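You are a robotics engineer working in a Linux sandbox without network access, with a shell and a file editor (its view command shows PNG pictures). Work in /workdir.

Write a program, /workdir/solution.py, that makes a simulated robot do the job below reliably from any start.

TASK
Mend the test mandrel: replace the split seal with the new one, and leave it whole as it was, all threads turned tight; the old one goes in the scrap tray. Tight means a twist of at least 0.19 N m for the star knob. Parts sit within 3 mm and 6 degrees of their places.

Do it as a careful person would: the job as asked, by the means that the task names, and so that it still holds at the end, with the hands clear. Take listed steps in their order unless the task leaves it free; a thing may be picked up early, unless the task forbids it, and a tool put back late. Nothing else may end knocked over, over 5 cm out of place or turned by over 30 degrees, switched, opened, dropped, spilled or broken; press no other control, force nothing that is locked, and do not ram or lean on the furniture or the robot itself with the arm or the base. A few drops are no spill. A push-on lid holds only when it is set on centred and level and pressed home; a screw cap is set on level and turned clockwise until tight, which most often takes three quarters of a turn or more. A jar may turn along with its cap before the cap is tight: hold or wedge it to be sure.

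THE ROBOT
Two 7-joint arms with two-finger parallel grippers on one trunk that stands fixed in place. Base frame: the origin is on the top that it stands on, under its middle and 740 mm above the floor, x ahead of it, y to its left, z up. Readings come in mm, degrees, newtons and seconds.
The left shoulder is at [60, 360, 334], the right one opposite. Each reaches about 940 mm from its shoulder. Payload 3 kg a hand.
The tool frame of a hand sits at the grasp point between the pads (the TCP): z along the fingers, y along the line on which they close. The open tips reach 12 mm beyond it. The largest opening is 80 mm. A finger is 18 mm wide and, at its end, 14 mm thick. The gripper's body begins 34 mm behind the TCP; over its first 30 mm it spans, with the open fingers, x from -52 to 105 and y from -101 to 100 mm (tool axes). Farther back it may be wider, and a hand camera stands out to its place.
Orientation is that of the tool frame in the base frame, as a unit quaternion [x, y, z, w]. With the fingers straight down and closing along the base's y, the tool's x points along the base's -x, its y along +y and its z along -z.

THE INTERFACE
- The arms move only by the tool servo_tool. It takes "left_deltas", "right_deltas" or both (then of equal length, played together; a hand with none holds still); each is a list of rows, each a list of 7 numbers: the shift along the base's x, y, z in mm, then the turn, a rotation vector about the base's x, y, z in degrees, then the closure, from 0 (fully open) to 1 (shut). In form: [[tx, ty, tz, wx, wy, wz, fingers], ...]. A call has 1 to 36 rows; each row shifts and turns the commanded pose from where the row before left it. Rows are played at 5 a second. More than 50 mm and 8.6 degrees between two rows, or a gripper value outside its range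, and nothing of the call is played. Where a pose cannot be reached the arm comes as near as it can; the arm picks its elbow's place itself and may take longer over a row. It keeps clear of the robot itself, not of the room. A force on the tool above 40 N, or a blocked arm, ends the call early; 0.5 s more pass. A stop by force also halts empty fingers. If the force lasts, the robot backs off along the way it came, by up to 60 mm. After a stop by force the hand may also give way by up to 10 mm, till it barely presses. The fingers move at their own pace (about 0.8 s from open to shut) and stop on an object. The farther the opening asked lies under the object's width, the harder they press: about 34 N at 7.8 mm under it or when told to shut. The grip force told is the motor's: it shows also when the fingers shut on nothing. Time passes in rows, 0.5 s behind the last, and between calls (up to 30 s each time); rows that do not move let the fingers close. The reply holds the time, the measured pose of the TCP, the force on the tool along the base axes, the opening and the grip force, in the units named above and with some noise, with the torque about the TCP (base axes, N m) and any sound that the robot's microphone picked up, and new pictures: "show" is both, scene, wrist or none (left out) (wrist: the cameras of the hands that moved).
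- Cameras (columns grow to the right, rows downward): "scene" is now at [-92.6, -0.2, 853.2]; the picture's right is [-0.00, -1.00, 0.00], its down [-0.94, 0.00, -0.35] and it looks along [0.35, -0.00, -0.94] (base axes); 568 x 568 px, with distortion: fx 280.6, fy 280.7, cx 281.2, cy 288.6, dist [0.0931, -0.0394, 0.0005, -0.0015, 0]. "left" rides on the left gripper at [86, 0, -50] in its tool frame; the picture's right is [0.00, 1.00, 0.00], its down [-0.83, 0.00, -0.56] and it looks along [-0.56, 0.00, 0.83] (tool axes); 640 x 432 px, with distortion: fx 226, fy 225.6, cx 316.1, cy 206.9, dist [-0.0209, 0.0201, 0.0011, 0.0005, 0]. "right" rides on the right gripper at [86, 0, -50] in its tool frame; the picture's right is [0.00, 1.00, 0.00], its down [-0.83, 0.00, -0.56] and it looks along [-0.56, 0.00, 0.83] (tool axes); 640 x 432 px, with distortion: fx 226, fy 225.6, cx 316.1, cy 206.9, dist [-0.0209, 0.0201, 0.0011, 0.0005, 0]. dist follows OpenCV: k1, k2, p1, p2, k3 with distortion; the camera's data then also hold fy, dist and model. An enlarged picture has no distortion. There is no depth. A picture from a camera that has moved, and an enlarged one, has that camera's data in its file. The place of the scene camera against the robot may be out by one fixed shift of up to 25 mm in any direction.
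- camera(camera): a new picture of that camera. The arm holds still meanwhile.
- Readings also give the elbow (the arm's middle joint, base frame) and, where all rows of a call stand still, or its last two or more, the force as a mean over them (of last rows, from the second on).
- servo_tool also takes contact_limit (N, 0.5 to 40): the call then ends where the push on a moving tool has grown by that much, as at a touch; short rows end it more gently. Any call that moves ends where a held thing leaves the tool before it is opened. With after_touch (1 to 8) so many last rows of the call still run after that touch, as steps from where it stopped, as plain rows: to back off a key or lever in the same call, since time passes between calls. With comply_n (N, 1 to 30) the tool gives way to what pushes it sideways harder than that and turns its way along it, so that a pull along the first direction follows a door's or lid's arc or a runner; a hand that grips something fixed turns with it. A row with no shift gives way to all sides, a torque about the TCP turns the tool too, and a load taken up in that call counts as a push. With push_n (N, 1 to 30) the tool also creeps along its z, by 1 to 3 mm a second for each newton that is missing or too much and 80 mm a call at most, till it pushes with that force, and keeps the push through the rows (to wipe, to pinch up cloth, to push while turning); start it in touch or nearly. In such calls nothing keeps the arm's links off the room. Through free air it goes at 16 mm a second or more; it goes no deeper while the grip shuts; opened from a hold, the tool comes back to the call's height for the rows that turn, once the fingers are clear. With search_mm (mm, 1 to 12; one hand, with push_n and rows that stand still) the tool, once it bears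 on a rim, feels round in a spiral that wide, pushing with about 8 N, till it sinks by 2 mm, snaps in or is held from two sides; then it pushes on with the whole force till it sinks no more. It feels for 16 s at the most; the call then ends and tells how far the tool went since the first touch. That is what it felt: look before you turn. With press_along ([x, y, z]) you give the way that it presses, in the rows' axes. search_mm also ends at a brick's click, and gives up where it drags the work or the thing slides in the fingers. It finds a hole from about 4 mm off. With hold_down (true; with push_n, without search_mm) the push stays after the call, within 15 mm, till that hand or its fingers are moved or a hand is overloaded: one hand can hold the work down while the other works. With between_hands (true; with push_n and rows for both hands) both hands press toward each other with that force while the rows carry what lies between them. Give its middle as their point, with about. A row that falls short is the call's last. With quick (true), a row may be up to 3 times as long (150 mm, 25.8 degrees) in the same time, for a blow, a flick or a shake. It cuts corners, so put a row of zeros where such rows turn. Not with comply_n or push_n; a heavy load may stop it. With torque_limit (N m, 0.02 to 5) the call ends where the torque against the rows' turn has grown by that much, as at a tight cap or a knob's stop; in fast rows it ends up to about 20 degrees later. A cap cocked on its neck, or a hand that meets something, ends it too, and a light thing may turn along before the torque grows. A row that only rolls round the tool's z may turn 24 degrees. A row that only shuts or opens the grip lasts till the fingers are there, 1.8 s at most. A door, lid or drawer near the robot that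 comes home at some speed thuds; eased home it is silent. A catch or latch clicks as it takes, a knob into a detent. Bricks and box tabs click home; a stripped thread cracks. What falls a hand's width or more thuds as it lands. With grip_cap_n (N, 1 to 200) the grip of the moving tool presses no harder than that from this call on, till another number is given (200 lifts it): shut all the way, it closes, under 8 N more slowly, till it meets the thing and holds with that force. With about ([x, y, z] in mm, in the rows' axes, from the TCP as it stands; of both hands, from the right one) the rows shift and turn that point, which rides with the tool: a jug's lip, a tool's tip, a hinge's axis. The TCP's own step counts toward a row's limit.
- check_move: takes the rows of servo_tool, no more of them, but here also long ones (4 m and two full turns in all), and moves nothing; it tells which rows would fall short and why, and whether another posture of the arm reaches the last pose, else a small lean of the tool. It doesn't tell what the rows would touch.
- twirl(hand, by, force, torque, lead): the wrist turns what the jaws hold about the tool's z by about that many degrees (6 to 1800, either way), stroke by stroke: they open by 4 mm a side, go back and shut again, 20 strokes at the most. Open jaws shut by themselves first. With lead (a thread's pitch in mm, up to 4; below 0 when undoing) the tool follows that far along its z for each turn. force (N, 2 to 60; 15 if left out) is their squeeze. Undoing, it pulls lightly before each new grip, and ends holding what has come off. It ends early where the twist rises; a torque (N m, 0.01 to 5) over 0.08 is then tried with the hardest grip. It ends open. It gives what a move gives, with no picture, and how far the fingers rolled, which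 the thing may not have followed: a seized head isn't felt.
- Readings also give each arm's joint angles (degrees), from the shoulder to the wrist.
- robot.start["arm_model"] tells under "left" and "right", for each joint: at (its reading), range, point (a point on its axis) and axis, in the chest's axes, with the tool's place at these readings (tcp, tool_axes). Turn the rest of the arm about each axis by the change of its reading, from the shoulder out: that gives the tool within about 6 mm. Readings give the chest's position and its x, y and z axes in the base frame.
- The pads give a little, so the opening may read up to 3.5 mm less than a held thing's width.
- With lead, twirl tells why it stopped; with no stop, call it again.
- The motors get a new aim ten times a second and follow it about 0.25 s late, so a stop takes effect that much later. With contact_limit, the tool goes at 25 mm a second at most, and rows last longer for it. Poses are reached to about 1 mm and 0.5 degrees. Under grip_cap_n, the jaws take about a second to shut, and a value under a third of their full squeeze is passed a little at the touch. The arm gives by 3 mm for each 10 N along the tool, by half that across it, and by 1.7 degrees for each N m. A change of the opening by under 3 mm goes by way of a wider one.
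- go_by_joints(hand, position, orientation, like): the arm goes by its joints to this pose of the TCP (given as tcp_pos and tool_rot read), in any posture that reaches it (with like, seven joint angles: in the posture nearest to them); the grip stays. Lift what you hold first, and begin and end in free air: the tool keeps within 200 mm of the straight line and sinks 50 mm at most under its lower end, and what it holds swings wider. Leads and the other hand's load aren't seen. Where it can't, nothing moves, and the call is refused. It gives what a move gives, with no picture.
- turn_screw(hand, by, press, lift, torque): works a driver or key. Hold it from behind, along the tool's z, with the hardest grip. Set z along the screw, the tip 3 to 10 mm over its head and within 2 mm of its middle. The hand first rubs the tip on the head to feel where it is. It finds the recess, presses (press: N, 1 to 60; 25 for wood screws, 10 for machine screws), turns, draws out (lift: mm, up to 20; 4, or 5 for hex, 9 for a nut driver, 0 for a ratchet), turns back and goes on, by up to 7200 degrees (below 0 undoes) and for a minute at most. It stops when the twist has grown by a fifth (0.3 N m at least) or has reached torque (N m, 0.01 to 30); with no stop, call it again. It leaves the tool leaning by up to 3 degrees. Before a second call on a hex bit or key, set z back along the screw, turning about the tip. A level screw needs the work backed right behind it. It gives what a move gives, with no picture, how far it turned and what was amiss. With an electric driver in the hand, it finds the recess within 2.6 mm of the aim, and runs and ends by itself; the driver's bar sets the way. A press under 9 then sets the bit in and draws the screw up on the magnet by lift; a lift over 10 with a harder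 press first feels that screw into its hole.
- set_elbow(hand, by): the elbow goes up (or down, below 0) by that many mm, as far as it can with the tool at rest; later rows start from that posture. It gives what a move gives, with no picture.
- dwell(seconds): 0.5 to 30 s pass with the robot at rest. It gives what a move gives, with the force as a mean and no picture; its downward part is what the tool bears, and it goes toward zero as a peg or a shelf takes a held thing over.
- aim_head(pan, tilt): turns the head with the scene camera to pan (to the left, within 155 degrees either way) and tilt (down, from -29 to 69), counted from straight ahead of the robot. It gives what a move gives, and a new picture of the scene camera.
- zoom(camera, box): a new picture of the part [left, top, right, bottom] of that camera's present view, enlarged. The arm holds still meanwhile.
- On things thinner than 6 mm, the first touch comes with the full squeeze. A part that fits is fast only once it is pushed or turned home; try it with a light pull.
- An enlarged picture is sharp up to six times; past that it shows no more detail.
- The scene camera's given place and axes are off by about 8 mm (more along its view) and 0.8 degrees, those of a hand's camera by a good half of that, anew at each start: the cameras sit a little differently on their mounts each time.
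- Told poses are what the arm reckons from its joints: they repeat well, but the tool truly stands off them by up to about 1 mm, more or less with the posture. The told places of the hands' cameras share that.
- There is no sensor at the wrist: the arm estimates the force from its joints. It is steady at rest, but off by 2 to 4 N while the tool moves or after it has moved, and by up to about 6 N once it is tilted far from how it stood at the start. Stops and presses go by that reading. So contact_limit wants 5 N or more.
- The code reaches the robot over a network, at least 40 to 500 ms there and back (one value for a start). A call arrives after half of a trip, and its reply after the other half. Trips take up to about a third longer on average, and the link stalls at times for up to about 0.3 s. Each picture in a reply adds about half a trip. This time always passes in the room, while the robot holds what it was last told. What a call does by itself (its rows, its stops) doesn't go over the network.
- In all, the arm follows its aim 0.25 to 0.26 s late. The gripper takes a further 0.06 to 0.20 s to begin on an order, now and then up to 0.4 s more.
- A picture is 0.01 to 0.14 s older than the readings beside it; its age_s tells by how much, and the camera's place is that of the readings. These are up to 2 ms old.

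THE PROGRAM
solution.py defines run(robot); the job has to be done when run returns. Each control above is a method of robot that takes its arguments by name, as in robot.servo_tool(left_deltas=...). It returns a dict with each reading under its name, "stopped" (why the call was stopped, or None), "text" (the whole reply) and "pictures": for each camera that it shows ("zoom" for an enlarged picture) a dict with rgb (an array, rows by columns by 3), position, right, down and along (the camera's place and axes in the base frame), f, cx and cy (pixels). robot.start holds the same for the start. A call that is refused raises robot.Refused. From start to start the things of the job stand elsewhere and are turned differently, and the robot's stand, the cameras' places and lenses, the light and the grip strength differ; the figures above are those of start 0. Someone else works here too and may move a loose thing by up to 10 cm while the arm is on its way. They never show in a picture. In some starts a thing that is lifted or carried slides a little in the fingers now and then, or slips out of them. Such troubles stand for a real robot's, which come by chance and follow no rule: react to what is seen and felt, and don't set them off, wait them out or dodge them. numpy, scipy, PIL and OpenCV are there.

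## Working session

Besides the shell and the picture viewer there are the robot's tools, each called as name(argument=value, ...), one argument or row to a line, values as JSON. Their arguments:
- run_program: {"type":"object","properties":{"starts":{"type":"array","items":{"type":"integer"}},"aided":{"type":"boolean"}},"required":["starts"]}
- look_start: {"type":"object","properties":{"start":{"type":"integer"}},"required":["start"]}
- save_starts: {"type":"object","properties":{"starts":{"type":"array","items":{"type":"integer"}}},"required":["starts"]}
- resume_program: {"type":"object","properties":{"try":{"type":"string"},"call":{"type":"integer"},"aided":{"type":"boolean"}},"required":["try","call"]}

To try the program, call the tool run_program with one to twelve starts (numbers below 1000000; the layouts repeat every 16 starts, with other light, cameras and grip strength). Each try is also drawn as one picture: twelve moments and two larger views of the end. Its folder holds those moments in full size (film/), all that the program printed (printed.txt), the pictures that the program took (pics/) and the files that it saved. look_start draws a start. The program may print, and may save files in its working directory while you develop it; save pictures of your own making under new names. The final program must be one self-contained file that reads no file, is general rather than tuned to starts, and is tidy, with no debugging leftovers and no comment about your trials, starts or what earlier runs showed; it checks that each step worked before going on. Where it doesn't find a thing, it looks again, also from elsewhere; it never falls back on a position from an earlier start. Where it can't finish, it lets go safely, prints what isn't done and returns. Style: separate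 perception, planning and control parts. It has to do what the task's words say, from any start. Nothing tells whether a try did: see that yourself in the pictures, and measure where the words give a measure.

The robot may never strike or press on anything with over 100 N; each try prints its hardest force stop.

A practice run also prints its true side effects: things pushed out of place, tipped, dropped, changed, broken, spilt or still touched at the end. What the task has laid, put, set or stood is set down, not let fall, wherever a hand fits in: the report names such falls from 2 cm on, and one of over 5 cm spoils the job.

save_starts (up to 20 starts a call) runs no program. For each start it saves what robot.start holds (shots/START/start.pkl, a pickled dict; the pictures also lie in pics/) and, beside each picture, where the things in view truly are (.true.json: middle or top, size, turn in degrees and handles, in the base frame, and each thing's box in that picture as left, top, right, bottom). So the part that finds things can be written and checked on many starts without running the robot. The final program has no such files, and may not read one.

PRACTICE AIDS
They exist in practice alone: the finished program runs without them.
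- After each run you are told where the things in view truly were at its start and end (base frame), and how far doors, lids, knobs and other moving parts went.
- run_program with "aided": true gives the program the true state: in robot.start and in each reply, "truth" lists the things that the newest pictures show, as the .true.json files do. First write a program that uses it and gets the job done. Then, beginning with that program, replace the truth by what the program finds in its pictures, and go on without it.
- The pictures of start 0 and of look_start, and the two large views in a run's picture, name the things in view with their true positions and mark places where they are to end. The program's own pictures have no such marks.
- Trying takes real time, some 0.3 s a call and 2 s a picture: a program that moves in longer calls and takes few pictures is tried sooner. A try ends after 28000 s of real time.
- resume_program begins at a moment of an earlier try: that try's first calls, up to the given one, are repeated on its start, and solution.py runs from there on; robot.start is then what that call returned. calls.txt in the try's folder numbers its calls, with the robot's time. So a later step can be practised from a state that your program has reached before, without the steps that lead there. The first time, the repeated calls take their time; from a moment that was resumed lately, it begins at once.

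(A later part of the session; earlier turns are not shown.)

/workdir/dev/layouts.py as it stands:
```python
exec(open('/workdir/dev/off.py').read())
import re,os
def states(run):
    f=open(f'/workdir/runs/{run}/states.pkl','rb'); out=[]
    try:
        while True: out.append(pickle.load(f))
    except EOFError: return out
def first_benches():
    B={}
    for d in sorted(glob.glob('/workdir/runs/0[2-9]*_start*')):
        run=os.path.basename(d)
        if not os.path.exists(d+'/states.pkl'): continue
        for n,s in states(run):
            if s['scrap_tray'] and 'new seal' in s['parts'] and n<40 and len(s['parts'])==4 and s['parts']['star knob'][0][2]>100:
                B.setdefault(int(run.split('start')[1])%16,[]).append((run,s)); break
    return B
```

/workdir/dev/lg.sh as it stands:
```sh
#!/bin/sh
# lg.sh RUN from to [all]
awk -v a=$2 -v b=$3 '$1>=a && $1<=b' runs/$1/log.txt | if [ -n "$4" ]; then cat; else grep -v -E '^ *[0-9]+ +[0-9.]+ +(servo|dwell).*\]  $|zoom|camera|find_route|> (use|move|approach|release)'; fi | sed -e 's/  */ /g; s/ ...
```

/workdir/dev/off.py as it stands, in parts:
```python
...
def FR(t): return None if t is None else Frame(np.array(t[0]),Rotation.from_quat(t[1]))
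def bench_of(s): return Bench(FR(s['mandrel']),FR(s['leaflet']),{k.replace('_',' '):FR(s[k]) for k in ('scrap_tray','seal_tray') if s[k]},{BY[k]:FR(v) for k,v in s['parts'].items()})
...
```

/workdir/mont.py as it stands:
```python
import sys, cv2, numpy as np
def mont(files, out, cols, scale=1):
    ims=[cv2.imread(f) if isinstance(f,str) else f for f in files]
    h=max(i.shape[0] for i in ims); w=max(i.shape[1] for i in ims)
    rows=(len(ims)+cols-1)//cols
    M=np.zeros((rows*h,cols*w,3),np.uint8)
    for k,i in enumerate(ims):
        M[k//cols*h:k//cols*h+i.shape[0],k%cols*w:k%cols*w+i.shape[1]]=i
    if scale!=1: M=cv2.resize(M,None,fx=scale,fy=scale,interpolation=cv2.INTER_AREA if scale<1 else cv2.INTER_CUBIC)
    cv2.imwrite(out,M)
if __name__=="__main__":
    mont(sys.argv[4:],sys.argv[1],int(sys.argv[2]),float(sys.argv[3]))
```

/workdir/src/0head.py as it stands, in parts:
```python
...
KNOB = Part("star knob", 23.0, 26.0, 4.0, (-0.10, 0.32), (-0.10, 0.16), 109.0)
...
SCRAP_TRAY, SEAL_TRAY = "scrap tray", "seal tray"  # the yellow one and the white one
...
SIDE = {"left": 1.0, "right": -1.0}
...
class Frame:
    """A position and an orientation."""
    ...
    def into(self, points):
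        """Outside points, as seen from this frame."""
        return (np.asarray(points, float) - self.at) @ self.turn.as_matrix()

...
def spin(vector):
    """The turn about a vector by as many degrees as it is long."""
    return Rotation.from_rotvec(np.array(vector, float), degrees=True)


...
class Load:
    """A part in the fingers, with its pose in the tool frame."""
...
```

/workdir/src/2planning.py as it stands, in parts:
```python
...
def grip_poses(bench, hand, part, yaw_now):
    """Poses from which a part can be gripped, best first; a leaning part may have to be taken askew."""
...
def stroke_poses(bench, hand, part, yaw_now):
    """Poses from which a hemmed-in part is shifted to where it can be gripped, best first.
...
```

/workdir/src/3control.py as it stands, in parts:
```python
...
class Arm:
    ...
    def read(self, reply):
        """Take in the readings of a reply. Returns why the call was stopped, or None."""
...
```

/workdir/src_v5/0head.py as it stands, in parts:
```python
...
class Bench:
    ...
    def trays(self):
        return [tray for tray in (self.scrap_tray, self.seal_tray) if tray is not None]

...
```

run_program(
  starts=[115,103,116,117,118,120,123,124,125,126,127,160],
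)

```text
start 115: the program ran to its end; ended at 733 s after 221 calls; force stops 0; side effects: none; picture: runs/033_start115/film.png
truly, at the start (base frame, mm): seal middle [298.0, 136.0, 8.0], turned 179.0 degrees; pressure ring middle [195.0, 80.0, 88.0], turned -90.0 degrees; star knob middle [195.0, 80.0, 109.0], turned -90.0 degrees; split seal middle [195.0, 80.0, 73.0], turned -90.0 degrees; scrap top [195.0, -170.0, 4.0], turned -90.0 degrees; mandrel leaflet middle [475.0, 93.0, 133.0], turned -81.0 degrees; seal tray middle [205.0, 320.0, 11.0], turned -90.0 degrees
truly, at the end (base frame, mm): seal middle [195.0, 80.0, 73.0], turned -46.0 degrees; pressure ring middle [195.0, 80.0, 88.0], turned -90.0 degrees; star knob middle [195.0, 80.0, 109.0], turned 96.0 degrees; split seal middle [197.0, -170.0, 12.0], turned -107.0 degrees; scrap top [195.0, -170.0, 4.0], turned -90.0 degrees; mandrel leaflet middle [475.0, 93.0, 133.0], turned -81.0 degrees; scrap tray middle [195.0, -170.0, 11.0], turned -90.0 degrees
The mandrel is mended.
calls 221 t 731.8 real 524

start 103: the program ran to its end; ended at 750 s after 221 calls; force stops 0; side effects: none; picture: runs/033_start103/film.png
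truly, at the start (base frame, mm): seal middle [84.0, 198.0, 8.0], turned -152.0 degrees; pressure ring middle [195.0, 80.0, 88.0], turned -90.0 degrees; star knob middle [195.0, 80.0, 109.0], turned -90.0 degrees; split seal middle [195.0, 80.0, 73.0], turned -90.0 degrees; scrap top [195.0, -170.0, 4.0], turned -90.0 degrees; mandrel leaflet middle [431.0, 104.0, 133.0], turned -79.0 degrees; seal tray middle [205.0, 320.0, 11.0], turned -90.0 degrees
truly, at the end (base frame, mm): seal middle [195.0, 80.0, 73.0], turned -111.0 degrees; pressure ring middle [195.0, 80.0, 88.0], turned -93.0 degrees; star knob middle [195.0, 80.0, 109.0], turned -147.0 degrees; split seal middle [195.0, -173.0, 12.0], turned -107.0 degrees; scrap top [195.0, -170.0, 4.0], turned -90.0 degrees; mandrel leaflet middle [431.0, 104.0, 133.0], turned -79.0 degrees; scrap tray middle [195.0, -170.0, 11.0], turned -90.0 degrees
The mandrel is mended.
calls 221 t 749.1 real 533

start 116: the program ran to its end; ended at 891 s after 291 calls; force stops 0; side effects: none; picture: runs/033_start116/film.png
truly, at the start (base frame, mm): distance sleeve middle [195.0, 180.0, 45.0], turned -90.0 degrees; backing ring middle [195.0, 180.0, 60.0], turned -90.0 degrees; seal middle [51.0, 179.0, 8.0], turned 92.0 degrees; pressure ring middle [195.0, 180.0, 88.0], turned -90.0 degrees; star knob middle [195.0, 180.0, 109.0], turned -90.0 degrees; split seal middle [195.0, 180.0, 73.0], turned -90.0 degrees; scrap top [195.0, -70.0, 4.0], turned -90.0 degrees; mandrel leaflet middle [471.0, 143.0, 133.0], turned -102.0 degrees
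truly, at the end (base frame, mm): distance sleeve middle [195.0, 180.0, 45.0], turned -90.0 degrees; backing ring middle [195.0, 180.0, 60.0], turned -90.0 degrees; seal middle [195.0, 180.0, 73.0], turned 88.0 degrees; pressure ring middle [195.0, 180.0, 88.0], turned -95.0 degrees; star knob middle [195.0, 180.0, 108.0], turned -167.0 degrees; split seal middle [195.0, -73.0, 12.0], turned -91.0 degrees; scrap top [196.0, -73.0, 4.0], turned -90.0 degrees; scrap tray middle [196.0, -73.0, 11.0], turned -90.0 degrees; mandrel leaflet middle [471.0, 143.0, 133.0], turned -102.0 degrees
Trouble: the star knob did not come along.
The mandrel is mended.
calls 291 t 889.5 real 633

start 117: the program ran to its end; ended at 759 s after 257 calls; force stops 0; side effects: none; picture: runs/033_start117/film.png
truly, at the start (base frame, mm): distance sleeve middle [195.0, 80.0, 45.0], turned -90.0 degrees; backing ring middle [195.0, 80.0, 60.0], turned -90.0 degrees; seal middle [317.0, 205.0, 8.0], turned 48.0 degrees; pressure ring middle [195.0, 80.0, 88.0], turned -90.0 degrees; star knob middle [195.0, 80.0, 109.0], turned -90.0 degrees; split seal middle [195.0, 80.0, 73.0], turned -90.0 degrees; scrap top [195.0, -170.0, 4.0], turned -90.0 degrees; mandrel leaflet middle [481.0, 138.0, 133.0], turned -90.0 degrees
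truly, at the end (base frame, mm): distance sleeve middle [195.0, 80.0, 45.0], turned -90.0 degrees; backing ring middle [195.0, 80.0, 60.0], turned -90.0 degrees; seal middle [195.0, 80.0, 73.0], turned 170.0 degrees; pressure ring middle [195.0, 80.0, 88.0], turned -91.0 degrees; star knob middle [195.0, 80.0, 109.0], turned -146.0 degrees; split seal middle [194.0, -168.0, 12.0], turned -106.0 degrees; scrap top [195.0, -170.0, 4.0], turned -90.0 degrees; mandrel leaflet middle [481.0, 138.0, 133.0], turned -90.0 degrees; scrap tray middle [195.0, -170.0, 11.0], turned -90.0 degrees
Trouble: the star knob is not where it was.
The mandrel is mended.
calls 257 t 757.8 real 550

start 118: the program ran to its end; ended at 693 s after 196 calls; force stops 0; side effects: none; picture: runs/033_start118/film.png
truly, at the start (base frame, mm): distance sleeve middle [195.0, 180.0, 45.0], turned -90.0 degrees; backing ring middle [195.0, 180.0, 60.0], turned -90.0 degrees; pressure ring middle [195.0, 180.0, 88.0], turned -90.0 degrees; star knob middle [195.0, 180.0, 109.0], turned -90.0 degrees; split seal middle [195.0, 180.0, 73.0], turned -90.0 degrees; scrap top [195.0, -70.0, 4.0], turned -90.0 degrees; mandrel leaflet middle [412.0, 282.0, 133.0], turned -83.0 degrees; seal tray middle [205.0, 420.0, 11.0], turned -90.0 degrees
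truly, at the end (base frame, mm): distance sleeve middle [195.0, 180.0, 45.0], turned -90.0 degrees; backing ring middle [195.0, 180.0, 60.0], turned -90.0 degrees; seal middle [195.0, 180.0, 73.0], turned -62.0 degrees; pressure ring middle [195.0, 180.0, 88.0], turned -96.0 degrees; star knob middle [195.0, 180.0, 108.0], turned -120.0 degrees; split seal middle [194.0, -69.0, 12.0], turned -86.0 degrees; scrap top [195.0, -70.0, 4.0], turned -90.0 degrees; scrap tray middle [195.0, -70.0, 11.0], turned -90.0 degrees
The mandrel is mended.
calls 196 t 691.9 real 492

start 120: the program ran to its end; ended at 857 s after 414 calls; force stops 0; side effects: none; picture: runs/033_start120/film.png
truly, at the start (base frame, mm): distance sleeve middle [195.0, -20.0, 45.0], turned -90.0 degrees; backing ring middle [195.0, -20.0, 60.0], turned -90.0 degrees; seal middle [176.0, 174.0, 12.0], turned 152.0 degrees; pressure ring middle [195.0, -20.0, 88.0], turned -90.0 degrees; star knob middle [195.0, -20.0, 109.0], turned -90.0 degrees; split seal middle [195.0, -20.0, 73.0], turned -90.0 degrees; scrap top [195.0, -270.0, 4.0], turned -90.0 degrees; mandrel leaflet middle [465.0, 21.0, 133.0], turned -86.0 degrees; scrap tray middle [195.0, -270.0, 11.0], turned -90.0 degrees
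truly, at the end (base frame, mm): distance sleeve middle [195.0, -20.0, 45.0], turned -90.0 degrees; backing ring middle [195.0, -20.0, 60.0], turned -90.0 degrees; seal middle [195.0, -20.0, 73.0], turned -90.0 degrees; pressure ring middle [195.0, -20.0, 88.0], turned 125.0 degrees; star knob middle [237.0, 199.0, 17.0], turned 2.0 degrees; split seal middle [192.0, -273.0, 12.0], turned -113.0 degrees; scrap top [195.0, -270.0, 4.0], turned -90.0 degrees; mandrel leaflet middle [467.0, 21.0, 133.0], turned -87.0 degrees; seal tray middle [191.0, 217.0, 11.0], turned -62.0 degrees
Trouble: the pressure ring is not where it was.
Trouble: the star knob did not come along.
Trouble: the right hand finds no way to its goal.
Trouble: the right arm was stopped: stopped in row 21 (right hand): the held thing left the tool; the commanded pose is now the measured one.
Trouble: no hand gets at the star knob.
Trouble: no hand gets at the star knob.
Trouble: no hand gets at the star knob.
Trouble: no hand gets at the star knob.
Trouble: no hand gets at the star knob.
Trouble: no hand gets at the star knob.
Trouble: no hand gets at the star knob.
Not done: screw the star knob on tight; see that the trays stand where they stood; see that the split seal still lies in the scrap tray.
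calls 414 t 856.7 real 657

start 123: the program ran to its end; ended at 848 s after 260 calls; force stops 0; side effects: none; picture: runs/033_start123/film.png
truly, at the start (base frame, mm): seal middle [81.0, 184.0, 12.0], turned -112.0 degrees; pressure ring middle [195.0, -20.0, 88.0], turned -90.0 degrees; star knob middle [195.0, -20.0, 109.0], turned -90.0 degrees; split seal middle [195.0, -20.0, 73.0], turned -90.0 degrees; scrap top [195.0, -270.0, 4.0], turned -90.0 degrees; mandrel leaflet middle [453.0, -133.0, 133.0], turned -101.0 degrees
truly, at the end (base frame, mm): seal middle [195.0, -20.0, 73.0], turned -42.0 degrees; pressure ring middle [195.0, -20.0, 88.0], turned -89.0 degrees; star knob middle [195.0, -20.0, 109.0], turned -114.0 degrees; split seal middle [194.0, -271.0, 12.0], turned -113.0 degrees; scrap top [195.0, -270.0, 4.0], turned -90.0 degrees; mandrel leaflet middle [453.0, -133.0, 133.0], turned -101.0 degrees
The mandrel is mended.
calls 260 t 846.1 real 578

start 124: the program ran to its end; ended at 850 s after 286 calls; force stops 0; side effects: none; picture: runs/033_start124/film.png
truly, at the start (base frame, mm): distance sleeve middle [195.0, -20.0, 45.0], turned -90.0 degrees; backing ring middle [195.0, -20.0, 60.0], turned -90.0 degrees; seal middle [33.0, 200.0, 8.0], turned -113.0 degrees; pressure ring middle [195.0, -20.0, 88.0], turned -90.0 degrees; star knob middle [195.0, -20.0, 109.0], turned -90.0 degrees; split seal middle [195.0, -20.0, 73.0], turned -90.0 degrees; mandrel leaflet middle [470.0, -69.0, 133.0], turned -82.0 degrees
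truly, at the end (base frame, mm): distance sleeve middle [195.0, -20.0, 45.0], turned -90.0 degrees; backing ring middle [195.0, -20.0, 60.0], turned -90.0 degrees; seal middle [195.0, -20.0, 73.0], turned -83.0 degrees; pressure ring middle [195.0, -20.0, 88.0], turned 44.0 degrees; star knob middle [195.0, -20.0, 109.0], turned 49.0 degrees; split seal middle [196.0, -269.0, 12.0], turned -113.0 degrees; scrap top [195.0, -270.0, 4.0], turned -90.0 degrees; mandrel leaflet middle [470.0, -69.0, 133.0], turned -82.0 degrees
Trouble: the star knob did not come along.
Trouble: the pressure ring did not come along.
The mandrel is mended.
calls 286 t 849.1 real 600

start 125: the program ran to its end; ended at 721 s after 224 calls; force stops 0; side effects: none; picture: runs/033_start125/film.png
truly, at the start (base frame, mm): distance sleeve middle [195.0, 80.0, 45.0], turned -90.0 degrees; backing ring middle [195.0, 80.0, 60.0], turned -90.0 degrees; seal middle [213.0, 327.0, 12.0], turned -115.0 degrees; pressure ring middle [195.0, 80.0, 88.0], turned -90.0 degrees; star knob middle [195.0, 80.0, 109.0], turned -90.0 degrees; split seal middle [195.0, 80.0, 73.0], turned -90.0 degrees; mandrel leaflet middle [483.0, 173.0, 133.0], turned -89.0 degrees; seal tray middle [252.0, 336.0, 11.0], turned -105.0 degrees; scrap tray middle [195.0, -170.0, 11.0], turned -90.0 degrees
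truly, at the end (base frame, mm): distance sleeve middle [195.0, 80.0, 45.0], turned -90.0 degrees; backing ring middle [195.0, 80.0, 60.0], turned -90.0 degrees; seal middle [195.0, 80.0, 73.0], turned -160.0 degrees; pressure ring middle [195.0, 80.0, 88.0], turned -95.0 degrees; star knob middle [195.0, 80.0, 109.0], turned -149.0 degrees; split seal middle [195.0, -172.0, 12.0], turned -107.0 degrees; scrap top [195.0, -170.0, 4.0], turned -90.0 degrees; scrap tray middle [195.0, -170.0, 11.0], turned -90.0 degrees; mandrel leaflet middle [483.0, 173.0, 133.0], turned -89.0 degrees
The mandrel is mended.
calls 224 t 719.5 real 539

start 126: the program ran to its end; ended at 756 s after 217 calls; force stops 0; side effects: none; picture: runs/033_start126/film.png
truly, at the start (base frame, mm): seal middle [269.0, 283.0, 12.0], turned 115.0 degrees; pressure ring middle [195.0, 30.0, 88.0], turned -90.0 degrees; star knob middle [195.0, 30.0, 109.0], turned -90.0 degrees; split seal middle [195.0, 30.0, 73.0], turned -90.0 degrees; scrap top [195.0, -220.0, 4.0], turned -90.0 degrees; mandrel leaflet middle [478.0, -31.0, 133.0], turned -91.0 degrees
truly, at the end (base frame, mm): seal middle [195.0, 30.0, 73.0], turned -124.0 degrees; pressure ring middle [195.0, 30.0, 88.0], turned -102.0 degrees; star knob middle [195.0, 30.0, 108.0], turned 103.0 degrees; split seal middle [193.0, -221.0, 12.0], turned -104.0 degrees; scrap top [195.0, -220.0, 4.0], turned -90.0 degrees; mandrel leaflet middle [478.0, -31.0, 133.0], turned -91.0 degrees; scrap tray middle [195.0, -220.0, 11.0], turned -90.0 degrees
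The mandrel is mended.
calls 217 t 754.1 real 514

start 127: the program ran to its end; ended at 859 s after 325 calls; force stops 1, the hardest at 40 N; side effects: none; picture: runs/033_start127/film.png
truly, at the start (base frame, mm): distance sleeve middle [195.0, 80.0, 45.0], turned -90.0 degrees; backing ring middle [195.0, 80.0, 60.0], turned -90.0 degrees; seal middle [98.0, 189.0, 8.0], turned 22.0 degrees; pressure ring middle [195.0, 80.0, 88.0], turned -90.0 degrees; star knob middle [195.0, 80.0, 109.0], turned -90.0 degrees; split seal middle [195.0, 80.0, 73.0], turned -90.0 degrees; mandrel leaflet middle [462.0, 86.0, 133.0], turned -93.0 degrees
truly, at the end (base frame, mm): distance sleeve middle [195.0, 80.0, 45.0], turned -89.0 degrees; backing ring middle [195.0, 80.0, 60.0], turned -89.0 degrees; seal middle [195.0, 80.0, 73.0], turned 52.0 degrees; pressure ring middle [195.0, 80.0, 88.0], turned -105.0 degrees; star knob middle [195.0, 80.0, 109.0], turned 80.0 degrees; split seal middle [197.0, -169.0, 12.0], turned -105.0 degrees; scrap top [195.0, -170.0, 4.0], turned -90.0 degrees; mandrel leaflet middle [462.0, 86.0, 133.0], turned -93.0 degrees; scrap tray middle [195.0, -170.0, 11.0], turned -90.0 degrees
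Trouble: the right arm was stopped: stopped in row 5 (right hand): the held thing left the tool; the commanded pose is now the measured one.
Trouble: the pressure ring did not come along.
Trouble: the new seal did not come along.
Trouble: the right arm was stopped: stopped in row 7 (right hand): the held thing left the tool; the commanded pose is now the measured one.
The mandrel is mended.
calls 325 t 857.6 real 620

start 160: the program ran to its end; ended at 801 s after 248 calls; force stops 0; side effects: none; picture: runs/033_start160/film.png
truly, at the start (base frame, mm): distance sleeve middle [195.0, 80.0, 45.0], turned -90.0 degrees; backing ring middle [195.0, 80.0, 60.0], turned -90.0 degrees; seal middle [67.0, 168.0, 8.0], turned 25.0 degrees; pressure ring middle [195.0, 80.0, 88.0], turned -90.0 degrees; star knob middle [195.0, 80.0, 109.0], turned -90.0 degrees; split seal middle [195.0, 80.0, 73.0], turned -90.0 degrees; scrap top [195.0, -170.0, 4.0], turned -90.0 degrees; mandrel leaflet middle [396.0, -28.0, 133.0], turned -92.0 degrees; seal tray middle [205.0, 320.0, 11.0], turned -90.0 degrees
truly, at the end (base frame, mm): distance sleeve middle [195.0, 80.0, 45.0], turned -90.0 degrees; backing ring middle [195.0, 80.0, 60.0], turned -90.0 degrees; seal middle [195.0, 80.0, 73.0], turned 75.0 degrees; pressure ring middle [195.0, 80.0, 88.0], turned -94.0 degrees; star knob middle [195.0, 80.0, 109.0], turned -90.0 degrees; split seal middle [193.0, -170.0, 12.0], turned -117.0 degrees; scrap top [195.0, -170.0, 4.0], turned -90.0 degrees; mandrel leaflet middle [396.0, -28.0, 133.0], turned -92.0 degrees; scrap tray middle [195.0, -170.0, 11.0], turned -90.0 degrees
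Trouble: the star knob is not where it was.
The mandrel is mended.
calls 248 t 799.6 real 581
```

```bash
cd /workdir && grep -E "! (move|find_route|travel|withdraw)|fit_lying \(star|fit_held \(star|> pick|> use|> slide|left the tool" runs/033_start120/log.txt | awk '$1>=190' | sed 's/  */ /g' | cut -c1-200 | head -48; grep " check " runs/033_start120/log.txt | sed -E 's/^ *([0-9]+) +([0-9.]+) +check (left|right) hand would fall short: row[^(]*\(row [0-9]+: ([^;]*);.*/\2 \3 \4/' | uniq -c | head
```

```text
 228 547.8 > pick (star knob, [194.3 -19.3 109. ])
 228 547.8 > use (right)
 233 556.6 = fit_lying (star knob) (<[240.3 100.8 13. ] tilt 0.0 head 27>, 0.84) 
 238 567.7 servo r 9 {'contact_limit': 22} [239.1 101.5 58. ] [113.5 -0. -0.3] F [ 1.3 -1.4 -0.8] Tz 0.0 w 0.0 22.0 q [ 7 42 56 132 -62 39 -3] stopped in row 9 (right hand): the held thing left the to
 241 571.8 ! move the star knob did not come along
 255 588.6 = fit_lying (star knob) (<[248.3 110.8 17.7] tilt 47.5 head 133>, 1.00) 
 255 588.6 > pick (star knob, [194.3 -19.3 109. ])
 255 588.6 > use (right)
 258 598.2 = fit_lying (star knob) (<[249.6 111.4 17.2] tilt 48.0 head 134>, 0.90) 
 260 602.0 = fit_lying (star knob) (<[249.3 111.1 17.9] tilt 47.9 head 133>, 0.94) 
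 267 614.4 ! find_route the right hand finds no way to its goal
 267 614.4 ! move the right hand finds no way to its goal
 271 626.8 servo r 21 [299.2 -57.1 397.5] [ 1.3 33.2 0. ] F [-1.8 -1.2 0.5] Tz -0.21 w 0.0 24.7 q [-71 33 122 126 1 92 59] stopped in row 21 (right hand): the held thing left the tool; the commanded p
 271 626.8 ! withdraw the right arm was stopped: stopped in row 21 (right hand): the held thing left the tool; the commanded pose is now the measured one
 293 657.8 = fit_lying (star knob) (<[234.5 198.1 17. ] tilt 180.0 head 2>, 0.99) 
 293 657.8 > pick (star knob, [194.3 -19.3 109. ])
 293 657.8 > use (left)
 298 672.1 ! move no hand gets at the star knob
 317 701.4 = fit_lying (star knob) (<[235.9 200.8 17. ] tilt 180.0 head 2>, 0.95) 
 317 701.4 > pick (star knob, [194.3 -19.3 109. ])
 317 701.4 > use (left)
 317 701.4 ! move no hand gets at the star knob
 336 731.5 = fit_lying (star knob) (<[235.8 201.1 17. ] tilt 180.0 head 2>, 0.95) 
 336 731.5 > pick (star knob, [194.3 -19.3 109. ])
 336 731.5 > use (left)
 336 731.5 ! move no hand gets at the star knob
 355 761.5 = fit_lying (star knob) (<[235.8 200.9 17. ] tilt 180.0 head 2>, 0.95) 
 355 761.5 > pick (star knob, [194.3 -19.3 109. ])
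 355 761.5 > use (left)
 355 761.5 ! move no hand gets at the star knob
 374 791.3 = fit_lying (star knob) (<[235.7 200.8 17. ] tilt 180.0 head 2>, 0.96) 
 374 791.3 > pick (star knob, [194.3 -19.3 109. ])
 374 791.3 > use (left)
 374 791.3 ! move no hand gets at the star knob
 393 820.8 = fit_lying (star knob) (<[235.8 200.6 17. ] tilt 180.0 head 2>, 0.95) 
 393 820.8 > pick (star knob, [194.3 -19.3 109. ])
 393 820.8 > use (left)
 393 820.8 ! move no hand gets at the star knob
 412 850.6 = fit_lying (star knob) (<[235.8 201.1 17. ] tilt 180.0 head 2>, 0.95) 
 412 850.6 > pick (star knob, [194.3 -19.3 109. ])
 412 850.6 > use (left)
 412 850.6 ! move no hand gets at the star knob
     18 507.6 right the arm would meet the robot's body
```

```bash
cd /workdir && W=200 dev/lg.sh 033_start120 256 271 all | grep -E "servo|dwell|!|>" | cut -c1-170; python3 dev/off.py 3 0.8 033_start120 254 257 260 316 317; cat > dev/q.py <<'E'
exec(open('dev/layouts.py').read())
S=dict(states('033_start120'))
b=bench_of(S[max(n for n in S if n<=317)])
b.parts[KNOB]=Frame(np.array([235.9,200.8,17]),spin([180,0,0]))
print(b.trays[SEAL_TRAY].at,b.trays[SEAL_TRAY].heading,b.trays[SEAL_TRAY].into(b.parts[KNOB].at))
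for h in SIDE: print(h,len(grip_poses(b,h,KNOB,0)),len(stroke_poses(b,h,KNOB,0)))
s=S[267]; print(s['load']); L=Load(KNOB,FR(s['load'][1])); print(L.level_pitch,L.roll)
E
python3 dev/q.py
```

```text
 257 598.2 servo r 19 [250.8 112.3 143.2] [123. 0.2 -0.3] F [-0.6 -0.9 0.7] Tz 0.15 w 80.0 0.1 q [1 29 66 133 -42 42 -26] 
 258 598.2 = find_leaflet () <[364. 12.5 0. ] tilt 0.0 head 4> 
 258 598.2 = find_tray (False) <[191.4 212.8 0. ] tilt 0.0 head 27> 
 258 598.2 = fit_lying (star knob) (<[249.6 111.4 17.2] tilt 48.0 head 134>, 0.90) 
 258 598.2 = find_part (star knob) <[248.3 110.8 17.7] tilt 47.5 head 133> 
 259 602.0 servo r 3 [251.1 112.6 62. ] [122.9 -0.3 0. ] F [1.2 -0.2 -0.1] Tz 0.14 w 80.0 0.0 q [13 38 50 131 -54 36 -18] 
 260 602.0 = fit_lying (star knob) (<[249.3 111.1 17.9] tilt 47.9 head 133>, 0.94) 
 261 605.5 servo r 1 [251.1 112.3 61.6] [122.8 -0.3 0. ] F [0.7 -0.5 -0.7] Tz 0.03 w 53.0 0.0 q [13 38 50 131 -54 36 -18] 
 262 606.5 servo r 2 [252.4 112.9 44.5] [122.9 -0.1 0.1] F [0.7 -0.8 0.7] Tz 0.18 w 53.0 0.1 q [14 40 48 129 -57 35 -17] 
 263 607.3 servo r 1 [252.5 112.6 45.7] [122.8 -0.3 0. ] F [0.5 -1.7 -0.3] Tz 0.06 w 53.0 0.1 q [14 40 48 130 -57 35 -17] 
 264 608.1 servo r 1 [253.2 113.5 45.7] [122.8 -0.3 0. ] F [0.9 -2.4 -0.5] Tz 0.06 w 53.0 0.0 q [14 40 48 129 -57 35 -17] 
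 265 610.5 servo r 9 {'cl': 8} [252.4 113.5 21. ] [122.8 -0.3 0. ] F [-0.4 -1.7 -0.2] Tz 0.11 w 53.0 0.2 q [17 43 45 128 -60 34 -14] 
 266 612.0 servo r 1 [252.4 113.4 20.8] [122.8 -0.3 0. ] F [-0.4 -1.2 -0.1] Tz 0.11 w 40.8 31.2 q [17 43 45 128 -60 34 -14] 
 267 614.4 servo r 9 {'cl': 22} [252.8 113.5 63.5] [122.8 -0.3 0. ] F [0.1 -0.5 -3.4] Tz -0.14 w 40.8 31.0 q [12 38 51 130 -54 36 -19] 
 267 614.4 > screw_on ()
 267 614.4 > lower_onto_post (118.50)
 267 614.4 ! lower_onto_post the star knob lies too askew in the fingers
 267 614.4 ! screw_on the star knob lies too askew in the fingers
 267 614.4 > lay_down (function)
 267 614.4 ! find_route the right hand finds no way to its goal
 267 614.4 ! lay_down the right hand finds no way to its goal
 267 614.4 ! move the right hand finds no way to its goal
 267 614.4 > back_off ()
 268 620.0 dwell r 0 {'seconds': 0.5} [252.7 113.7 63.5] [122.8 -0.3 0. ] F [0.9 -0.9 -3.5] Tz -0.2 w 40.8 31.2 q [12 38 51 130 -54 36 -19] 
 269 621.9 servo r 6 [253. 113. 105.4] [122.8 -0.2 0.1] F [0.1 -1.7 -2.4] Tz -0.14 w 40.7 31.0 q [7 33 58 132 -47 39 -23] 
 269 621.9 > withdraw ()
 271 626.8 servo r 21 [299.2 -57.1 397.5] [1.3 33.2 0. ] F [-1.8 -1.2 0.5] Tz -0.21 w 0.0 24.7 q [-71 33 122 126 1 92 59] stopped in row 21 (right hand): the held thing l
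 271 626.8 ! withdraw the right arm was stopped: stopped in row 21 (right hand): the held thing left the tool; the commanded pose is now the measured one
 271 626.8 > back_off ()
[188.6 217.2   0. ] 28.099999999999998 [ 34.   -36.75  17.  ]
left 0 0
right 0 0
('star knob', (array([0.27, 2.78, 2.86]), array([ 0.12,  0.91, -0.4 ,  0.05])))
-0.7166940208553711 47.912052023110554Traceback (most recent call last):
  File "/workdir/dev/off.py", line 29, in <module>
    if a.isdigit(): im=draw(P(run,int(a)),mask=False); cv2.putText(im,f'{run} {a}',(4,16),0,.55,(255,0,255),2); ims.append(im)
                            ~^^^^^^^^^^^^
  File "/workdir/dev/off.py", line 18, in P
    def P(run,n,**k): return V(f'/workdir/runs/{run}/p{n:03d}.pkl',**k)
                             ~^^^^^^^^^^^^^^^^^^^^^^^^^^^^^^^^^^^^^^^^^
  File "/workdir/dev/off.py", line 11, in V
    d=load(f); pic=dict(d['pic'])
  File "/workdir/dev/off.py", line 7, in load
    def load(f): return pickle.load(open(f,'rb'))
                                    ~~~~^^^^^^^^
FileNotFoundError: [Errno 2] No such file or directory: '/workdir/runs/033_start120/p257.pkl'
```

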